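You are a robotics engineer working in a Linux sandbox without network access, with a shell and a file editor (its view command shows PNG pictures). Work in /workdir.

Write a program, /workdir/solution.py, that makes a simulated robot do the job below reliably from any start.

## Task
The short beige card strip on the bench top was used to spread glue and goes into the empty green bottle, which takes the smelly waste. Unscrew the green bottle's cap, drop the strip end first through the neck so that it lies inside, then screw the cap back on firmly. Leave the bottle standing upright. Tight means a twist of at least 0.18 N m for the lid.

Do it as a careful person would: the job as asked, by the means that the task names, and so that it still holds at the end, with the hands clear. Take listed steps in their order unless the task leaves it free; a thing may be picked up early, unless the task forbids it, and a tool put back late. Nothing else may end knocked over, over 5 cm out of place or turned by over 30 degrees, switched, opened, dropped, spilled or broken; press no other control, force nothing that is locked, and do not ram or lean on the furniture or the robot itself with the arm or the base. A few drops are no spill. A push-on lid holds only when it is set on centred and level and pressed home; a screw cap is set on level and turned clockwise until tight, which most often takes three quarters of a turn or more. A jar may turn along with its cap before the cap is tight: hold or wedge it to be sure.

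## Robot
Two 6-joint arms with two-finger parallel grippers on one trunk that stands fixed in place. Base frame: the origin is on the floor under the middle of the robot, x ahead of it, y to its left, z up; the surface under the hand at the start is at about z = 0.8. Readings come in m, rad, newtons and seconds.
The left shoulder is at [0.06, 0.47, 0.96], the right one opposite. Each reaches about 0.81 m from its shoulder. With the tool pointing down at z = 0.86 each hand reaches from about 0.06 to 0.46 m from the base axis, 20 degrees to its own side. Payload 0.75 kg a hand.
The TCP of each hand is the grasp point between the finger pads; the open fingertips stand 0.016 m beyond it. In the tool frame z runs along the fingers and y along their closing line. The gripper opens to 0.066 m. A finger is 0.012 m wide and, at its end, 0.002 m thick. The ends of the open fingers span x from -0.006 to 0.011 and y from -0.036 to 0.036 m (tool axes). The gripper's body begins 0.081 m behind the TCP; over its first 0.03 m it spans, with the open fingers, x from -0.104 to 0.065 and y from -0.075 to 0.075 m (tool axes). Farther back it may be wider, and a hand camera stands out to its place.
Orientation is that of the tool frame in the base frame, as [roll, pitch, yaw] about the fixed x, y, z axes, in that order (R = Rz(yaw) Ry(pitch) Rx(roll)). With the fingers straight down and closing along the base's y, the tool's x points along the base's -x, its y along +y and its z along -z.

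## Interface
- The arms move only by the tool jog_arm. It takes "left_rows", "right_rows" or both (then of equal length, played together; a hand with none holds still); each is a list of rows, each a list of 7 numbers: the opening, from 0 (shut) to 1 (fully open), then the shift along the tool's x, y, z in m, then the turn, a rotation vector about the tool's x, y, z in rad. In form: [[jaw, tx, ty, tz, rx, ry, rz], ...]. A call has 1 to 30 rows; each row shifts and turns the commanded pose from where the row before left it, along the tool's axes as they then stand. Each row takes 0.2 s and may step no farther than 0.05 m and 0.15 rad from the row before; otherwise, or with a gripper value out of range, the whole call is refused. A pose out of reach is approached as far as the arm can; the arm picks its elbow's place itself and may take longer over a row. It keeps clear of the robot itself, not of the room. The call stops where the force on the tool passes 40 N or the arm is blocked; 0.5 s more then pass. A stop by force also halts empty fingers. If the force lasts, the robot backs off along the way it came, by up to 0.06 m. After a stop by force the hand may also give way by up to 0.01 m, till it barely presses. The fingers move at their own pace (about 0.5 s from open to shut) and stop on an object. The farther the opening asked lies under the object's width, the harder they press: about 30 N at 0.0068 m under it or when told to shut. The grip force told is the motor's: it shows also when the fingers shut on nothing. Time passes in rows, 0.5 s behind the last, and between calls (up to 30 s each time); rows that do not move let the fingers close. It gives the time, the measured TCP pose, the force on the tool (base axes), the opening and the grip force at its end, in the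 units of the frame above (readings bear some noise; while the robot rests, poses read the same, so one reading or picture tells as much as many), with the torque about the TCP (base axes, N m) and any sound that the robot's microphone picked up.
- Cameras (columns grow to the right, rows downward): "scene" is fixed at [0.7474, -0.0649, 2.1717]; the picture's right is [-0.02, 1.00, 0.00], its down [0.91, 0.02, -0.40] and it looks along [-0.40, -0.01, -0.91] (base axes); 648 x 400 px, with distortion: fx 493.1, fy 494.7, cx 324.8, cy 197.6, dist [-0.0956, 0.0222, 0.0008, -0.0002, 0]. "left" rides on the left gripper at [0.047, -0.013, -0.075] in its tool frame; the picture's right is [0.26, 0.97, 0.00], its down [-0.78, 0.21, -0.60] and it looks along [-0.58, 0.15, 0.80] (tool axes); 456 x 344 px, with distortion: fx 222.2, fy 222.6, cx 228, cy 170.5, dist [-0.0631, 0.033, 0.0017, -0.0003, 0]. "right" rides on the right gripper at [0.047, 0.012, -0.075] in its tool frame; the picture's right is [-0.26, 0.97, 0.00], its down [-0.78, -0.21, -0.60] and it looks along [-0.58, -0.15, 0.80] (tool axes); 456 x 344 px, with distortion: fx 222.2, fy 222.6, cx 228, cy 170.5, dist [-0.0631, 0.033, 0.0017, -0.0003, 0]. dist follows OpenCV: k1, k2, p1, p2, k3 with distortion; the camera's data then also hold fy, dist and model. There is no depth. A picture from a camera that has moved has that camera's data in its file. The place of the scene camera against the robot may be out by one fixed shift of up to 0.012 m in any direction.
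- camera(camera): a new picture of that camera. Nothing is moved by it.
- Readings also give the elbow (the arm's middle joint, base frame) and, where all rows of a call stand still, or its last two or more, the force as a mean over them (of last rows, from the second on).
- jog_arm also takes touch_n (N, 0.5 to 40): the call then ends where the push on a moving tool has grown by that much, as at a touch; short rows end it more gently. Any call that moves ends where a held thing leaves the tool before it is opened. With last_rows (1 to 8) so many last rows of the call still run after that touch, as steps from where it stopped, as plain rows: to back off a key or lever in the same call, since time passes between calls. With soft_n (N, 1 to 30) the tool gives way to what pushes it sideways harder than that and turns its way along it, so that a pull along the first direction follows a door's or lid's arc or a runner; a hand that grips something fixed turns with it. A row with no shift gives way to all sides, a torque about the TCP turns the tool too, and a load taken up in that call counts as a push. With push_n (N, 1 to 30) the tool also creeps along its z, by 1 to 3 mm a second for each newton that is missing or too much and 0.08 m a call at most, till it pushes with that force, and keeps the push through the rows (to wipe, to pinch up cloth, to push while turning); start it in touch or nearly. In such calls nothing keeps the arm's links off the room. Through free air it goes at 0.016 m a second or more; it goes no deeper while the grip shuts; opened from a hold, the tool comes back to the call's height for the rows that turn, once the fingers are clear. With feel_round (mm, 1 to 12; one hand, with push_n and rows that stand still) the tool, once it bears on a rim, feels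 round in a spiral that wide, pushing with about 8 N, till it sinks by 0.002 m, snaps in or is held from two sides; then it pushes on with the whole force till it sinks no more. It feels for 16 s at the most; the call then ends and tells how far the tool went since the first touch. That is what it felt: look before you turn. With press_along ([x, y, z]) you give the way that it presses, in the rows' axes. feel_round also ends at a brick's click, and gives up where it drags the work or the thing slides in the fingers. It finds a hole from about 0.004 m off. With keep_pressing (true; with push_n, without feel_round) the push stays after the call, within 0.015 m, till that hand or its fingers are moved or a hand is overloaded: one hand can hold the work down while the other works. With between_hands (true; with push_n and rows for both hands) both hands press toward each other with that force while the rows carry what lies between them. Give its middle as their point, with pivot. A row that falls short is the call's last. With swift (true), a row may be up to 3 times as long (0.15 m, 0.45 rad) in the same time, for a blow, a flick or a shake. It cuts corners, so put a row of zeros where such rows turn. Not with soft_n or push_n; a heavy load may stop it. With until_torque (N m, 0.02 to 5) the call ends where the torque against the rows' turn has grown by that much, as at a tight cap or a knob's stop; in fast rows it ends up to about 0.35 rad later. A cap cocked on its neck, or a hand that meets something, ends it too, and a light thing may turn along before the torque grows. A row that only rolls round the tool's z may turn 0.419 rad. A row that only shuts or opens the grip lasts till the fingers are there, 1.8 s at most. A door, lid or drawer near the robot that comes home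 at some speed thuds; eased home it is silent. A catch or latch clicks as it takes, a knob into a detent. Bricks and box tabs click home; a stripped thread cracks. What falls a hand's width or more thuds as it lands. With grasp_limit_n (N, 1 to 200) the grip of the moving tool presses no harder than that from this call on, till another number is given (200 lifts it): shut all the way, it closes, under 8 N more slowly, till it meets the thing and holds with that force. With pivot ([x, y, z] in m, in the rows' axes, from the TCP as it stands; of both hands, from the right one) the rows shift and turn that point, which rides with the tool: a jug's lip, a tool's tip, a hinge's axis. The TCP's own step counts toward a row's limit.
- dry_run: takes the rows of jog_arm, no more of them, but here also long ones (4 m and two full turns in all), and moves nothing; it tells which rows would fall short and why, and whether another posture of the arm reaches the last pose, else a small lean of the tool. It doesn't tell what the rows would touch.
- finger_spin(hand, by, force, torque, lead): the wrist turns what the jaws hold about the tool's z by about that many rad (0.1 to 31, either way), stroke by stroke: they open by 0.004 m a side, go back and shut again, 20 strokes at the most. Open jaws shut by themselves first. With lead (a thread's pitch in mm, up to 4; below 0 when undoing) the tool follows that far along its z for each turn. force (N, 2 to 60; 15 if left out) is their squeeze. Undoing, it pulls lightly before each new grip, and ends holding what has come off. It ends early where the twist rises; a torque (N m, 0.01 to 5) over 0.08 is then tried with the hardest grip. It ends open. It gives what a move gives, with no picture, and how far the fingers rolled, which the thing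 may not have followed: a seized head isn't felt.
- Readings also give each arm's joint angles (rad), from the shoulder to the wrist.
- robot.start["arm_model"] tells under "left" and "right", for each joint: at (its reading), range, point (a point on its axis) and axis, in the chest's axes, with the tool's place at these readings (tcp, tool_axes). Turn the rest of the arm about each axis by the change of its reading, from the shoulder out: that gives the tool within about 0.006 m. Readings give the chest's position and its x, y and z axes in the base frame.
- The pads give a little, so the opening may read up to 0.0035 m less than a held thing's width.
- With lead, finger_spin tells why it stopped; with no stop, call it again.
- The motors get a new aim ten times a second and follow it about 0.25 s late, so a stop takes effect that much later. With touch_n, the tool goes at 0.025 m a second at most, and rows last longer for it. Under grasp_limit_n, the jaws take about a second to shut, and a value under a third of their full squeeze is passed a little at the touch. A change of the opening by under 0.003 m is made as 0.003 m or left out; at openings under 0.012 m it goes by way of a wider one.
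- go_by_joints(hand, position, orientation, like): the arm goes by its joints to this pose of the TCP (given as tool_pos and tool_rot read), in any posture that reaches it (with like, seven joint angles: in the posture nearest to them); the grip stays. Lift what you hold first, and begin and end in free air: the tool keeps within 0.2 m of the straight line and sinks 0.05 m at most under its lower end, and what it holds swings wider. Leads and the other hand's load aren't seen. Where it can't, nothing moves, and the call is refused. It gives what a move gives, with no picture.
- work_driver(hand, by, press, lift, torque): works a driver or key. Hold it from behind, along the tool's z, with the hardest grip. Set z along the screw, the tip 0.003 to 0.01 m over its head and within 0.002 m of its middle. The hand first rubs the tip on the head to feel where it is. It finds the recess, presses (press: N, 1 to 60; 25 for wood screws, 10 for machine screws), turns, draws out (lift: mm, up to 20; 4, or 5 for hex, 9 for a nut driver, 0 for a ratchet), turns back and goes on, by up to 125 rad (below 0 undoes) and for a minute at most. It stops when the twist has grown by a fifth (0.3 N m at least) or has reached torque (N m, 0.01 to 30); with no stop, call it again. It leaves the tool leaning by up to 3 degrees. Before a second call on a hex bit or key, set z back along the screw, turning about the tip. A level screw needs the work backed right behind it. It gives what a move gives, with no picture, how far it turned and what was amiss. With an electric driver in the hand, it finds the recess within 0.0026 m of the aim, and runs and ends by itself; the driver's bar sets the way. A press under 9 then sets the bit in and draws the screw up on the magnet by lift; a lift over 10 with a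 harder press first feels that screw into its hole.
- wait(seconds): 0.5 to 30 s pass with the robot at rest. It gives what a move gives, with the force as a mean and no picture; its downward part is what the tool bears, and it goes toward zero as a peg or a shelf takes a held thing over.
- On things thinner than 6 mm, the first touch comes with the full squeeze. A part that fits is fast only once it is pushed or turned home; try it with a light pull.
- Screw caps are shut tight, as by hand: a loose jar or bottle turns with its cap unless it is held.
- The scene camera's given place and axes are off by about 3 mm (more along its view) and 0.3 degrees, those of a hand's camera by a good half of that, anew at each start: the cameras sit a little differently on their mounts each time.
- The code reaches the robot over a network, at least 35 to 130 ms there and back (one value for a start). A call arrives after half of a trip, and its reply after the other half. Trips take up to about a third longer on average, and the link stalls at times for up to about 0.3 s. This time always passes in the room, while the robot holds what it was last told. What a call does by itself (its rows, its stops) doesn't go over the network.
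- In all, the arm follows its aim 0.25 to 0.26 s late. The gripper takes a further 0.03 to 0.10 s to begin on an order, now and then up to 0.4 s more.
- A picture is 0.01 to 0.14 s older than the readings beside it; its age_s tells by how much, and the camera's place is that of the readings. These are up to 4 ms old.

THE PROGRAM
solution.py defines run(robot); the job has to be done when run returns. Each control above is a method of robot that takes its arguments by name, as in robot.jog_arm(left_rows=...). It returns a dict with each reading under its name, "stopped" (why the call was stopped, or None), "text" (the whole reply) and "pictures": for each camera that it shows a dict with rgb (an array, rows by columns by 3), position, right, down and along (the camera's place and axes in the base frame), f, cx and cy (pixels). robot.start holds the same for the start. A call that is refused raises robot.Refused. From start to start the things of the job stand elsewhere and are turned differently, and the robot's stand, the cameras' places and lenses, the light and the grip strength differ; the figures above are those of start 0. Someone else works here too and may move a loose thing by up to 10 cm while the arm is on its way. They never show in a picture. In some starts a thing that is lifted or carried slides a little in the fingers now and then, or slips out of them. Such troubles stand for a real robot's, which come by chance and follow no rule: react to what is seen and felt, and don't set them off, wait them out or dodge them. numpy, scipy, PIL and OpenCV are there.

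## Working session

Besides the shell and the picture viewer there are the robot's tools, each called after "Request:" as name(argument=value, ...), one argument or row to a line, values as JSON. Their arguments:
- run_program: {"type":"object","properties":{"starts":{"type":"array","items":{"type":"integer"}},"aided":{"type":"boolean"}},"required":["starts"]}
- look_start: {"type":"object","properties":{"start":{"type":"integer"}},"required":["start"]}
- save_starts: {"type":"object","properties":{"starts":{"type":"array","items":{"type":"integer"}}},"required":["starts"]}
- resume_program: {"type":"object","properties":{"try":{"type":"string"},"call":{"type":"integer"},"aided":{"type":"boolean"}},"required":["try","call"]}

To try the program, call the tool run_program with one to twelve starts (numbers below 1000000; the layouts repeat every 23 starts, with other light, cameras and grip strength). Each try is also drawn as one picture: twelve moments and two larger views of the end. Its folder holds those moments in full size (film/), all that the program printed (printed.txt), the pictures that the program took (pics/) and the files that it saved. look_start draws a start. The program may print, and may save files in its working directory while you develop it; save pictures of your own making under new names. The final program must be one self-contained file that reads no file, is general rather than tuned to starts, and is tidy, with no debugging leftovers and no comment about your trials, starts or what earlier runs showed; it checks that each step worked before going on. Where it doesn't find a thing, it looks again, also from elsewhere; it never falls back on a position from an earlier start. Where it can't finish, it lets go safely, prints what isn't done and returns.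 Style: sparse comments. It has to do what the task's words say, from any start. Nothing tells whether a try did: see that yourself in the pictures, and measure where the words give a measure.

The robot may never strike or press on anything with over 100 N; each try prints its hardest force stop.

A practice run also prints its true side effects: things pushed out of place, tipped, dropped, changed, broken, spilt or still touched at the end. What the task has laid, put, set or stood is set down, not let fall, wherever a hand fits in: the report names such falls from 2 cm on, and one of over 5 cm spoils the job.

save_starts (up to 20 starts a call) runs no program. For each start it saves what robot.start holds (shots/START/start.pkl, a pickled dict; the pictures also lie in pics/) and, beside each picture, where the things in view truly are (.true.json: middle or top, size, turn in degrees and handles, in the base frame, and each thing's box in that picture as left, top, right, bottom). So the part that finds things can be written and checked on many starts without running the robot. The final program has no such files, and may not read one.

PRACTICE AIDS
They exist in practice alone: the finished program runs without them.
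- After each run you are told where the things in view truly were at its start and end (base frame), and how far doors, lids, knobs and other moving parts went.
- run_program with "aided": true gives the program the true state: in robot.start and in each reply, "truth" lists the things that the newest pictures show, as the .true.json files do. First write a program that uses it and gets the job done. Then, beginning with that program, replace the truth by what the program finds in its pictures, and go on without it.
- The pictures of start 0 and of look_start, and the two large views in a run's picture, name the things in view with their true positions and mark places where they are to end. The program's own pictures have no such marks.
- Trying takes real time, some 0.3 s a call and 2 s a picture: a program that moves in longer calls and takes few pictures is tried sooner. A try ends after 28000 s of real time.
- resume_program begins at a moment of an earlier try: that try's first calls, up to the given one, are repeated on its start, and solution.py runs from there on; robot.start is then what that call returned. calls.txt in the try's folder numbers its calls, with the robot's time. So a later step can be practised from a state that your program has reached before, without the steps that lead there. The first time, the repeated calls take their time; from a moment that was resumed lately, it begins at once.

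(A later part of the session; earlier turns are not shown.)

```bash
cd /workdir; ls; ls runs; cat runs/009_start19/out.txt | head -100; ls runs/009_start19/pics | head -80; wc -l dev/*.py
```

```text
dev
pics
runs
shots
solution.py
start0
003_start0
004_start0
005_start16
006_start0
007_start10
007_start12
007_start15
007_start9
008_start19
009_start19
0.22800000000000006 0.5340000000000004
r t4 [ 0.2801 -0.1239  1.05  ] err [-0.4 -2.4 -3.7] [-0.5  0.3 -0. ] F [-7.2, -12.0, -5.1] gap 0.0659 
right level 0.89 innov [ 5.  -8.8  3.5] [-3.7 -0.6  4.6] chi 4 [ 0.2  0.   0.  -2.5  2.6 -4.4] [1.7 1.  2.1]
r t9 [ 0.3284 -0.0479  1.    ] err [ 1.  -0.1 -0.5] [-0.2  0.4 -0.1] F [1.1, 1.5, 5.9] gap 0.0659 
right level 0.92 innov [-2.3 -1.4 -1.3] [0.4 0.1 0.2] chi 3 [ 0.8  0.1  0.2 -2.5  2.4 -3.8] [ 4.1 -2.2  2.9]
  bottle [0.414  0.0867 0.8   ] 1.0 [0.4167 0.0896 0.7998] [0.4185 0.0919 1.0058] [-0.6  0.5 -0. ] 0.8 153
r t13 [ 0.3416 -0.0285  0.9398] err [-1.7  3.1 -0.1] [-0.1 -0.1  0.4] F [1.3, 3.1, 6.5] gap 0.0659 
  bottle [0.4162 0.0917 0.8   ] 1.0 [0.4136 0.0899 0.8012] [0.4156 0.0903 1.0072] [-0.1  0.6  0. ] 0.73 121
r t15 [ 0.3523 -0.0116  0.8898] err [ 3.7 -0.3  1.5] [ 0.4 -0.1 -0.2] F [-3.2, -5.6, 6.9] gap 0.0659 
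r t16 [ 0.3523 -0.0116  0.8898] err [-2.   1.5 -0.6] [-0.2  0.   0.2] F [4.2, 8.8, -8.4] gap 0.0659 
  bottle [0.4212 0.0928 0.8   ] 0.97 [0.4198 0.0905 0.8029] [0.418  0.0887 1.0088] [ 0.5 -0.5 -0. ] 0.88 140
r t18 [0.3769 0.023  0.8879] err [ 2.1 -1.2 -1.2] [-0.   0.1 -0.4] F [-4.9, -10.2, 5.0] gap 0.0659 
r t19 [0.3769 0.023  0.8879] err [-1.7  1.3 -0.9] [-0.1  0.1  0.3] F [1.3, 0.7, -8.2] gap 0.0659 
r t20 [0.3769 0.023  0.8879] err [ 1.5 -0.4 -0.7] [-0.1  0.1 -0.1] F [2.1, 5.4, -11.2] gap 0.0659 
  bottle [0.4228 0.0939 0.8   ] 0.93 [0.4175 0.0883 0.8027] [0.4175 0.0883 1.0087] [0. 0. 0.] 0.86 132
r t22 [0.388  0.0419 0.8877] err [-1.1  0.4  2.6] [ 0.3 -0.3 -0.2] F [-5.7, -10.6, 6.1] gap 0.0659 
r t23 [0.388  0.0419 0.8877] err [ 1.1 -0.4 -0.2] [0.  0.  0.2] F [-7.8, -9.9, 5.9] gap 0.0659 
  bottle [0.4213 0.0928 0.8   ] 0.89 [0.4169 0.0878 0.8023] [0.4175 0.0882 1.0083] [-0.1  0.2  0. ] 0.85 127
r t26 [0.4185 0.0903 0.8873] err [ 0.  -1.2 -2.1] [-0.2  0.2 -0.1] F [-8.1, -13.5, 5.3] gap 0.0659 
   TRUE [('tle', [0.421, 0.093, 0.901], -141.0, 0)]
r grip 0.0558 33.1 [0.4187 0.0896 0.8852] 
   TRUE [('tle', [0.421, 0.094, 0.902], -141.0, 0)]
IK FAIL 6 8 0.003161784215786473
IK FAIL 7 8 0.009114050546815453
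IK FAIL 8 8 0.013924515336396492
l t31 [0.4045 0.101  1.0904] err [ 0.5 -0.  -2.5] [0.3 0.3 0.2] F [-7.9, 7.2, -2.3] gap 0.0659 
left level 0.90 innov [-7.5 -1.7  2.2] [-2.9  1.1  1.5] chi 3 [-0.1 -0.2 -0.1  3.2 -1.1  2.9] [-4.1  3.8  0.5]
  bottle [0.4159 0.0877 0.8   ] 1.0 [0.4152 0.0887 0.7993] [0.4152 0.0888 1.0053] [-0.  0.  0.] 0.87 148
l twist t36 [0.3986 0.0942 1.0868] -2.8 F [-1.4, 0.3, 1.3] [0.15, 0.07, 0.09] gap 0.0659  []
l t38 [0.4152 0.0887 1.0393] err [-2.5  1.2  0.5] [0.4 0.1 0. ] F [3.2, -3.4, 5.9] gap 0.0659 
l t39 [0.4152 0.0887 1.0393] err [-0.8  0.4  0.5] [ 0.2 -0.   0. ] F [-16.5, 17.9, -8.1] gap 0.0659 
left level 0.88 innov [-1.  -1.9 -0.1] [ 0.1 -0.  -0.1] chi 1 [ 0.1 -0.2 -0.1  3.1 -1.   3. ] [-3.7  3.9  0.3]
  bottle [0.4145 0.0891 0.8   ] 1.0 [0.4137 0.0898 0.7984] [0.4136 0.0897 1.0044] [ 0. -0. -0.] 0.86 146
l t42 [0.4137 0.0898 1.0074] err [ 1.3 -1.1 -3.5] [ 0.3  0.4 -0. ] F [20.5, -22.0, 8.2] gap 0.0659 
l t43 [0.4137 0.0898 1.0074] err [-0.1  0.6 -0.1] [-0.2 -0.  -0.1] F [18.7, -22.6, 7.3] gap 0.0659 
  bottle [0.4139 0.0895 0.8   ] 1.0 [0.4134 0.09   0.7983] [0.4134 0.0899 1.0043] [ 0. -0.  0.] 0.8 141
l grip 0.0313 33.1 [0.4128 0.0912 1.0077] 
   TRUE [('tle', [0.42, 0.095, 0.902], -141.0, 0), ('lid', [0.421, 0.095, 0.999], -141.0, 0)]
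l twist t47 [0.4124 0.0903 1.0087] -1.47 F [-1.3, -1.0, -0.7] [-0.15, -0.2, -0.08] gap 0.0313  []
   TRUE [('tle', [0.42, 0.096, 0.902], -141.0, 0), ('lid', [0.42, 0.097, 1.0], -62.0, 0)]
[0.4177 0.0917 0.8855]
l twist t50 [0.4126 0.0911 1.0101] -0.06 F [-5.0, 3.8, -10.0] [-0.21, -0.09, -0.04] gap 0.0313  []
   TRUE [('tle', [0.419, 0.097, 0.903], -141.0, 0), ('lid', [0.418, 0.097, 1.001], 18.0, 0)]
[0.4168 0.0924 0.8862]
l twist t52 [0.4134 0.0919 1.0114] 1.33 F [-12.7, 13.4, -14.5] [-0.35, -0.27, -0.09] gap 0.0313  []
   TRUE [('tle', [0.419, 0.096, 0.903], -141.0, 0), ('lid', [0.419, 0.096, 1.002], 99.0, 0)]
[0.4173 0.0922 0.8864]
l twist t54 [0.4146 0.0916 1.0136] 2.74 F [-1.0, 1.0, -4.2] [-0.24, -0.11, -0.09] gap 0.031  []
   TRUE [('tle', [0.421, 0.095, 0.902], -141.0, 0), ('lid', [0.422, 0.095, 1.005], -166.0, 0)]
[0.4185 0.0915 0.8858]
l t56 [0.4146 0.0916 1.0196] err [0.1 0.3 0.3] [-0.  -0.2  0.4] F [-17.2, 19.1, -9.5] gap 0.031 
   TRUE [('tle', [0.421, 0.095, 0.902], -141.0, 0), ('lid', [0.422, 0.095, 1.011], -165.0, 1)]
[0.4185 0.0912 0.8853]
l t58 [0.4147 0.0919 1.0259] err [ 0.6 -0.6 -1. ] [ 0. -0.  0.] F [-16.4, 16.6, -9.2] gap 0.031 
   TRUE [('tle', [0.42, 0.095, 0.902], -141.0, 0), ('lid', [0.423, 0.095, 1.016], -165.0, 0)]
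[0.4185 0.0913 0.8853]
l t60 [0.4154 0.0914 1.0309] err [ 0.8 -0.7 -0.2] [ 0.1 -0.1 -0.1] F [-15.9, 17.3, -9.3] gap 0.031 
   TRUE [('tle', [0.42, 0.095, 0.902], -141.0, 0), ('lid', [0.423, 0.094, 1.022], -165.0, 1)]
[0.4184 0.0913 0.8853]
--- live ---
l t69 [0.4161 0.0907 1.0508] err [-0.3  1.   0.6] [0.1 0.1 0.2] F [-18.9, 19.4, -11.4] gap 0.031 
IK FAIL 1 1 0.0029502505107590338
l t70 [0.4081 0.0993 1.0687] err [  2.9  -3.1 -17.5] [1.2 1.4 1. ] F [21.2, -22.4, 9.4] gap 0.031 
l twist t72 [0.4096 0.0962 1.0516] 2.86 F [22.2, -23.0, 11.4] [0.27, 0.36, 0.0] gap 0.031  []
l t75 [0.4161 0.0907 1.0608] err [-2.3  2.5 18.7] [-1.7 -1.5  0.1] F [-5.3, 5.1, -1.5] gap 0.031 
l t80 [0.3957 0.1126 1.0608] err [-0.4 -0.1 -5.1] [0.5 0.6 0. ] F [19.5, -19.8, 10.0] gap 0.031 
l t82 [0.3752 0.1345 1.0308] err [0.4 0.1 2.6] [ 0.  -0.2 -0.2] F [13.1, -13.3, 4.3] gap 0.031 
l t84 [0.4161 0.0907 1.0608] err [-0.1 -1.9  2.9] [-0.7 -0.6  0.2] F [-5.3, 7.0, -1.8] gap 0.031 
l t90 [0.4161 0.0907 1.0508] err [ 0.   1.  -6.7] [ 0.6  0.9 -0.3] F [21.2, -23.4, 10.0] gap 0.031 
l t92 [0.4161 0.0907 1.0308] err [1.1 1.4 0. ] [ 0.1 -0.   0.1] F [23.0, -22.2, 10.3] gap 0.031 
l t93 [0.4161 0.0907 1.0308] err [-1.6 -1.2  0.5] [-0.1  0.2  0.1] F [6.9, -6.9, -1.3] gap 0.031 
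l t94 [0.4161 0.0907 1.0308] err [1.1 0.7 0.2] [ 0.  -0.4  0.1] F [20.9, -23.1, 8.5] gap 0.031 
l t95 [0.4161 0.0907 1.0308] err [ 0.5 -0.6  4.5] [-0.4 -0.2 -0. ] F [-19.1, 20.4, -11.0] gap 0.031 
l t97 [0.4161 0.0907 1.0308] err [ 0.3  0.6 -4.5] [0.3 0.3 0. ] F [20.7, -22.3, 8.9] gap 0.031 
   TRUE [('tle', [0.42, 0.095, 0.901], -141.0, 0), ('lid', [0.423, 0.095, 1.017], -166.0, 1)]
l t100 [0.4161 0.0907 1.0008] err [-0.7  1.4 19.1] [-0.7 -0.7  0.1] F [-11.2, 11.8, -7.6] gap 0.031 stopped in row 10 (left hand): the force on the tool changed by as much as was asked; the 
   TRUE [('tle', [0.42, 0.095, 0.901], -141.0, 0), ('lid', [0.423, 0.096, 1.011], -166.0, 1)]
l twist t102 [0.415  0.093  1.0202] 1.65 F [-13.3, 12.3, -8.2] [-0.28, -0.32, 0.01] gap 0.031  []
   TRUE [('tle', [0.42, 0.095, 0.902], -141.0, 0), ('lid', [0.421, 0.097, 1.011], 132.0, 1)]
[0.4182 0.0916 0.8851] [0.11, -0.11, 0.02]
l twist t104 [0.4151 0.0927 1.0203] 0.55 F [-9.0, 7.2, -5.2] [-0.1, -0.21, 0.01] gap 0.031  []
   TRUE [('tle', [0.42, 0.095, 0.902], -141.0, 0), ('lid', [0.42, 0.098, 1.011], 68.0, 1)]
[0.4181 0.0917 0.8851] [0.1, -0.12, -0.01]
l twist t107 [0.4146 0.0911 1.0201] -0.55 F [9.7, -12.2, 7.6] [0.04, 0.0, 0.07] gap 0.031  []
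   TRUE [('tle', [0.42, 0.095, 0.902], -141.0, 0), ('lid', [0.421, 0.097, 1.011], 5.0, 2)]
[0.4179 0.0917 0.8851] [0.07, -0.08, -0.01]
l twist t109 [0.4151 0.092  1.0204] -1.65 F [5.0, -6.6, 6.8] [0.24, 0.32, 0.05] gap 0.031  []
   TRUE [('tle', [0.42, 0.095, 0.902], -141.0, 0), ('lid', [0.423, 0.098, 1.011], -58.0, 1)]
[0.4181 0.0916 0.8851] [0.16, -0.09, -0.04]
l twist t112 [0.4153 0.0921 1.0205] -2.75 F [0.9, -1.8, 2.4] [-0.03, -0.13, 0.0] gap 0.031  []
   TRUE [('tle', [0.42, 0.095, 0.902], -141.0, 0), ('lid', [0.423, 0.097, 1.011], -121.0, 1)]
[0.4181 0.0916 0.8851] [0.11, -0.07, 0.01]
time: 111.6
left_tool_pos: [0.4246, 0.0986, 1.0179]
left_tool_rot: [-3.091, -0.023, -0.419]
left_wrist_force: [0.9, -1.8, 2.4]
left_mean force: [0.28, -1.0, 1.46]
left_torque: [-0.03, -0.13, 0.0]
left_finger_gap: 0.031
left_gripper_force: 33.6
057_scene.json
057_scene.png
060_left.json
060_left.png
062_left.json
062_left.png
066_left.json
066_left.png
069_left.json
069_left.png
070_right.json
070_right.png
072_left.json
072_left.png
076_left.json
076_left.png
083_left.json
083_left.png
085_left.json
085_left.png
088_left.json
088_left.png
090_left.json
090_left.png
092_left.json
092_left.png
095_left.json
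095_left.png
097_left.json
097_left.png
   89 dev/base.py
  116 dev/bench.py
   20 dev/e1.py
   32 dev/e2.py
   14 dev/e3.py
   49 dev/e4.py
  145 dev/fit.py
   91 dev/hand.py
   14 dev/mont.py
   36 dev/strip.py
   34 dev/t1.py
   20 dev/t2.py
   23 dev/t3.py
   11 dev/t4.py
   31 dev/vis.py
    8 dev/wrap.py
  733 total
```

```bash
cd /workdir/dev; cat mk.sh; cat base.py; cat vis.py; cat hand.py
```

```text
#!/bin/bash
# mk.sh part1 part2 ... : concatenates the parts into solution.py
cd /workdir/dev
python3 - "$@" <<'PY'
import sys,re
out=''
for f in sys.argv[1:]:
    t=open(f+'.py').read().split("if __name__ ==")[0]
    out+=re.sub(r'^from \w+ import \*\n','',t,flags=re.M)+'\n'
open('/workdir/solution.py','w').write(out)
PY
import pickle
import numpy as np
import cv2
from scipy.spatial.transform import Rotation as Rot

def rv(v): return Rot.from_rotvec(v).as_matrix()
def logr(R): return Rot.from_matrix(R).as_rotvec()
def unit(v):
    v = np.asarray(v, float); return v / np.linalg.norm(v)

def tool_R(az, tilt, roll=0.0):
    """tool leaning by tilt from straight down toward azimuth az, rolled about its z"""
    R0 = np.diag([-1.0, 1.0, -1.0])
    return rv([0, 0, az]) @ rv([0, -tilt, 0]) @ R0 @ rv([0, 0, roll])

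REPLAY = None
class Log:
    def __init__(s, robot):
        s.r = robot; s.old = []; s.start = robot.start
        if REPLAY:
            s.old = pickle.load(open('/workdir/runs/%s/log.pkl' % REPLAY[0], 'rb'))[:REPLAY[1] + 1]; s.start = s.old.pop(0)[2]
        s.items = [('start', {}, s.start)]; s.last = s.start
        s.Refused = robot.Refused
    def __getattr__(s, name):
        f = getattr(s.r, name)
        def g(**k):
            if s.old:
                n, _, out = s.old.pop(0); assert n == name, (n, name)
                if not s.old: print('--- live ---')
            else: out = f(**k)
            s.items.append((name, k, out))
            if 'left_tool_pos' in out: s.last = out
            return out
        return g
    def save(s):
        pickle.dump(s.items, open('log.pkl', 'wb'))

class Arm:
    def __init__(s, robot, side):
        s.r = robot; s.side = side; s.jaw = 1.0
        s.cp, s.cR = s.pose()
    def pose(s):
        o = s.r.last
        return np.array(o[s.side + '_tool_pos']), Rot.from_euler('xyz', o[s.side + '_tool_rot']).as_matrix()
    def rows(s, p, R, jaw, step=0.04, turn=0.12):
        w = logr(s.cR.T @ R); d = p - s.cp
        n = max(1, int(np.ceil(max(np.linalg.norm(d) / step, np.linalg.norm(w) / turn))))
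        out = []; Rk = s.cR
        for k in range(n):
            out.append([float(jaw), *map(float, Rk.T @ d / n), *map(float, w / n)])
            Rk = Rk @ rv(w / n)
        return out
    def move(s, p=None, R=None, jaw=None, step=0.04, turn=0.12, still=0, **k):
        p = s.cp if p is None else np.array(p, float); R = s.cR if R is None else R
        if jaw is not None: s.jaw = jaw
        rows = s.rows(p, R, s.jaw, step, turn) + [[s.jaw, 0, 0, 0, 0, 0, 0]] * still
        for i in range(0, len(rows), 30):
            o = s.r.jog_arm(**{s.side + '_rows': rows[i:i + 30]}, **k)
            if o['stopped']: break
        s.cp, s.cR = p, R
        mp, mR = s.pose()
        print(s.side, 't=%.1f' % o['time'], 'cmd', p.round(4), 'err mm', ((mp - p) * 1000).round(1), 'deg', np.degrees(logr(mR @ R.T)).round(1),
              'F', o[s.side + '_wrist_force'], 'gap', o[s.side + '_finger_gap'], 'q', o[s.side + '_joint angles'], 'stop', o['stopped'], list(o.get('pictures', {})))
        return o

class Kin:
    J = [0, 1, 3, 4, 5, 6]
    def __init__(s, start, side):
        m = start['arm_model'][side]; C = np.array(start['chest axes']).T; c = np.array(start['chest position'])
        s.at = np.array(m['at'])[s.J]; s.range = np.array(m['range'])[s.J]
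        s.axis = np.array([unit(C @ m['axis'][j]) for j in s.J]); s.point = np.array([c + C @ m['point'][j] for j in s.J])
        s.p0 = c + C @ m['tcp']; s.R0 = Rot.from_matrix(C @ np.array(m['tool_axes']).T).as_matrix()
    def fk(s, q, jac=False):
        R, t = np.eye(3), np.zeros(3); ax, pt = [], []
        for a, c, d in zip(s.axis, s.point, q - s.at):
            ax.append(R @ a); pt.append(R @ c + t)
            Q = cv2.Rodrigues(a * d)[0]; t = t + R @ (c - Q @ c); R = R @ Q
        p = R @ s.p0 + t
        if not jac: return p, R @ s.R0
        ax, pt = np.array(ax), np.array(pt)
        return p, R @ s.R0, np.vstack([np.cross(ax, p - pt).T, ax.T]), pt
    def ik(s, p, R, q):
        q = np.array(q, float)
        for _ in range(60):
            a, A, J, _ = s.fk(q, True); e = np.r_[p - a, logr(R @ A.T)]
            if np.abs(e).max() < 1e-6: break
            d = np.linalg.solve(J.T @ J + 1e-5 * np.eye(6), J.T @ e)
            q += d * min(1, 0.4 / np.abs(d).max())
        return q, np.abs(e).max()
import pickle, json, sys
import numpy as np, cv2
from base import *
class Cam:
    def __init__(s, pic):
        s.rgb = np.asarray(pic['rgb']); s.p = np.array(pic['position'], float)
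        s.R = Rot.from_matrix(np.array([pic['right'], pic['down'], pic['along']], float).T).as_matrix()
        s.K = np.array([[pic['f'], 0, pic['cx']], [0, pic.get('fy', pic['f']), pic['cy']], [0, 0, 1.0]])
        s.dist = np.array(pic.get('dist', np.zeros(5)), float)
        s.h, s.w = s.rgb.shape[:2]
    def project(s, P, p=None, R=None):
        p = s.p if p is None else p; R = s.R if R is None else R
        q = (np.asarray(P, float) - p) @ R
        z = np.maximum(q[..., 2], 1e-4)
        x, y = np.clip(q[..., 0] / z, -2, 2), np.clip(q[..., 1] / z, -2, 2)
        k1, k2, p1, p2, k3 = s.dist; r2 = x * x + y * y
        g = 1 + r2 * (k1 + r2 * (k2 + r2 * k3))
        xd = x * g + 2 * p1 * x * y + p2 * (r2 + 2 * x * x); yd = y * g + p1 * (r2 + 2 * y * y) + 2 * p2 * x * y
        return np.stack([s.K[0, 0] * xd + s.K[0, 2], s.K[1, 1] * yd + s.K[1, 2]], -1)
    def rays(s, uv):
        n = cv2.undistortPoints(np.asarray(uv, float).reshape(-1, 1, 2), s.K, s.dist).reshape(-1, 2)
        return np.c_[n, np.ones(len(n))]
    def on_plane(s, uv, z):
        d = s.rays(uv) @ s.R.T
        return s.p + d * ((z - s.p[2]) / d[:, 2])[:, None]
def ortho(cam, x0, x1, y0, y1, res, z=0.8):
    X, Y = np.meshgrid(np.arange(x0, x1, res), np.arange(y0, y1, res), indexing='ij')
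    uv = cam.project(np.stack([X, Y, np.full_like(X, z)], -1)).astype(np.float32)
    return cv2.remap(cam.rgb, uv[..., 0], uv[..., 1], cv2.INTER_LINEAR)
def load(run): return pickle.load(open(f'/workdir/runs/{run}/log.pkl', 'rb'))
def pics(log, name): return [(i, o['pictures'][name]) for i, (n, k, o) in enumerate(log) if name in o.get('pictures', {})]
from strip import *
UP = np.array([0, 0, 1.0])
class Hand:
    PLAY = np.array([0.0025, 0.015, 0.006, 0.003, 0.003, 0.002])
    SAG = np.array([0, -0.015, 0, 0, 0, 0])
    def __init__(s, robot, side):
        s.r, s.side = robot, side
        s.kin = Kin(robot.start, side)
        s.dq, s.shift, s.mount = np.zeros(6), np.zeros(3), np.zeros(3)
        s.cov = np.diag(np.r_[0.02, 0.008, 0.008, 0.05, 0.035, 0.08, 0.008, 0.008, 0.005] ** 2)
        s.slack = np.zeros(6); s.opening = 1.0; s.verbose = True
    def get(s, k): return s.r.last[s.side + '_' + k]
    def read(s): return np.array(s.get('tool_pos')), Rot.from_euler('xyz', s.get('tool_rot')).as_matrix()
    def joints(s):
        q = np.array(s.get('joint angles'))[Kin.J]; p, R = s.read()
        a, A, J, _ = s.kin.fk(q, True); w = np.array([1, 1, 1, .3, .3, .3])
        J = J * w[:, None]
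        return q + np.linalg.solve(J.T @ J + 1e-3 * np.eye(6), J.T @ (w * np.r_[p - a, logr(R @ A.T)]))
    def fk(s, q):
        p, R = s.kin.fk(q + s.dq); return p + s.shift, R
    def ik(s, p, R, q):
        q, e = s.kin.ik(p - s.shift, R, q + s.dq); return q - s.dq, e
    def pose(s): return s.fk(s.joints())
    def look(s):
        c = Cam(s.r.camera(camera=s.side)['pictures'][s.side]); p, R = s.read()
        c.off, c.rot = R.T @ (c.p - p), R.T @ c.R
        s.place(c); return c
    def place(s, c):
        p, R = s.pose(); c.p, c.R = p + R @ (c.off + s.mount), R @ c.rot
    def level(s, bench, c=None):
        c = c or s.look(); res = bench.locate(c)
        if res is None or res[2] < 0.5: print('level failed'); return c
        p, R, score, _, _, C = res
        C = 6 * C + np.diag(np.r_[[0.0007] * 3, [0.003] * 3] ** 2)
        s.cov += np.diag(np.r_[[0.0007] * 3, [0.002] * 3, [0.0003] * 3] ** 2)
        tp, _, J, _ = s.kin.fk(s.joints() + s.dq, True)
        J[:3] += np.cross(J[3:].T, c.p - tp - s.shift).T
        H = np.c_[J, np.r_[np.eye(3), np.zeros((3, 3))]]
        e = np.r_[p - c.p, logr(R @ c.R.T)]
        S = H @ s.cov @ H.T + C; K = s.cov @ H.T @ np.linalg.inv(S); x = K @ e
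        s.dq += x[:6]; s.shift += x[6:]; s.cov = s.cov - K @ H @ s.cov; s.place(c)
        print(s.side, 'level %.2f' % score, 'innov', (e[:3] * 1e3).round(1), np.degrees(e[3:]).round(1), 'chi %.0f' % (e @ np.linalg.solve(S, e)), np.degrees(s.dq).round(1), (s.shift * 1e3).round(1))
        return c
    def follow(s, qs, still=2, **kw):
        q0 = q = s.joints(); slack = s.slack.copy(); n = len(qs)
        a, A = s.kin.fk(q + s.SAG + s.PLAY * slack); rows = []
        for qn in qs:
            big = np.abs(qn - q) * n > 0.0015
            slack[big] = np.sign(qn - q)[big]; q = qn
            b, B = s.kin.fk(q + s.SAG + s.PLAY * slack)
            d, t = A.T @ (b - a), logr(A.T @ B); m = int(max(np.linalg.norm(d) / 0.049, np.linalg.norm(t) / 0.148)) + 1
            for i in range(m): rows.append([s.opening, *(rv(t * i / m).T @ d / m).tolist(), *(t / m).tolist()])
            a, A = b, B
        rows += [[s.opening] + [0.0] * 6] * still
        for i in range(0, len(rows), 30):
            o = s.r.jog_arm(**{s.side + '_rows': rows[i:i + 30]}, **kw)
            if o['stopped']: break
        q1 = s.joints()
        left = (q + s.PLAY * slack - q1) / s.PLAY
        s.slack = np.where(np.abs(q1 - q0) > 0.003, slack, np.clip(left, -1, 1))
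        (p1, R1), (p, R) = s.pose(), s.fk(q)
        if s.verbose: print(s.side[0], 't%.0f' % o['time'], p.round(4), 'err', ((p1 - p) * 1e3).round(1), np.degrees(logr(R1 @ R.T)).round(1), 'F', s.get('wrist_force'), 'gap', s.get('finger_gap'), (o['stopped'] or '')[:90])
        return o
    def jog(s, p=None, R=None, step=0.035, turn=0.11, **kw):
        p0, R0 = s.pose(); p = p0 if p is None else np.asarray(p, float); R = R0 if R is None else R
        w = logr(R0.T @ R); n = max(1, int(np.ceil(max(np.linalg.norm(p - p0) / step, np.linalg.norm(w) / turn))))
        qs = [s.joints()]
        for k in range(1, n + 1):
            q, e = s.ik(p0 + (p - p0) * k / n, R0 @ rv(w * k / n), qs[-1]); qs.append(q)
            if e > 1e-3: print('IK FAIL', k, n, e)
        return s.follow(qs[1:], **kw)
    def goto(s, p, R, tol=0.001, rtol=0.012, tries=5, **kw):
        for i in range(tries):
            o = s.jog(p, R, **kw); p1, R1 = s.pose()
            if o['stopped'] or (np.linalg.norm(p1 - p) < tol and np.linalg.norm(logr(R1.T @ R)) < rtol): break
        return o
    def twist(s, by, rise=0.0, turn=0.3, **kw):
        n = int(np.ceil(abs(by) / turn))
        o = s.r.jog_arm(**{s.side + '_rows': [[s.opening, 0, 0, -rise / n, 0, 0, by / n]] * n + [[s.opening] + [0.0] * 6] * 2}, **kw)
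        if s.verbose: print(s.side[0], 'twist t%.0f' % o['time'], s.pose()[0].round(4), s.joints()[5].round(2), 'F', s.get('wrist_force'), s.get('torque'), 'gap', s.get('finger_gap'), (o['stopped'] or '')[:120], [l for l in o['text'].split('\n') if 'sound' in l or 'hear' in l])
        return o
    def grip(s, gap, still=4, **kw):
        s.opening = float(np.clip(gap / 0.066, 0, 1))
        o = s.r.jog_arm(**{s.side + '_rows': [[s.opening] + [0.0] * 6] * still}, **kw)
        if s.verbose: print(s.side[0], 'grip', s.get('finger_gap'), s.get('gripper_force'), s.pose()[0].round(4), o['stopped'] or '')
        return o
def truth(o, name):
    return next((t for t in o['truth'] if t['name'] == name), None)
def show(r, *names):
    ts = [truth(r.items[-1][2], n) for n in names]
    print('   TRUE', [t and (t['name'][-3:], t['centre'], t['yaw'], t['tilt']) for t in ts])
```

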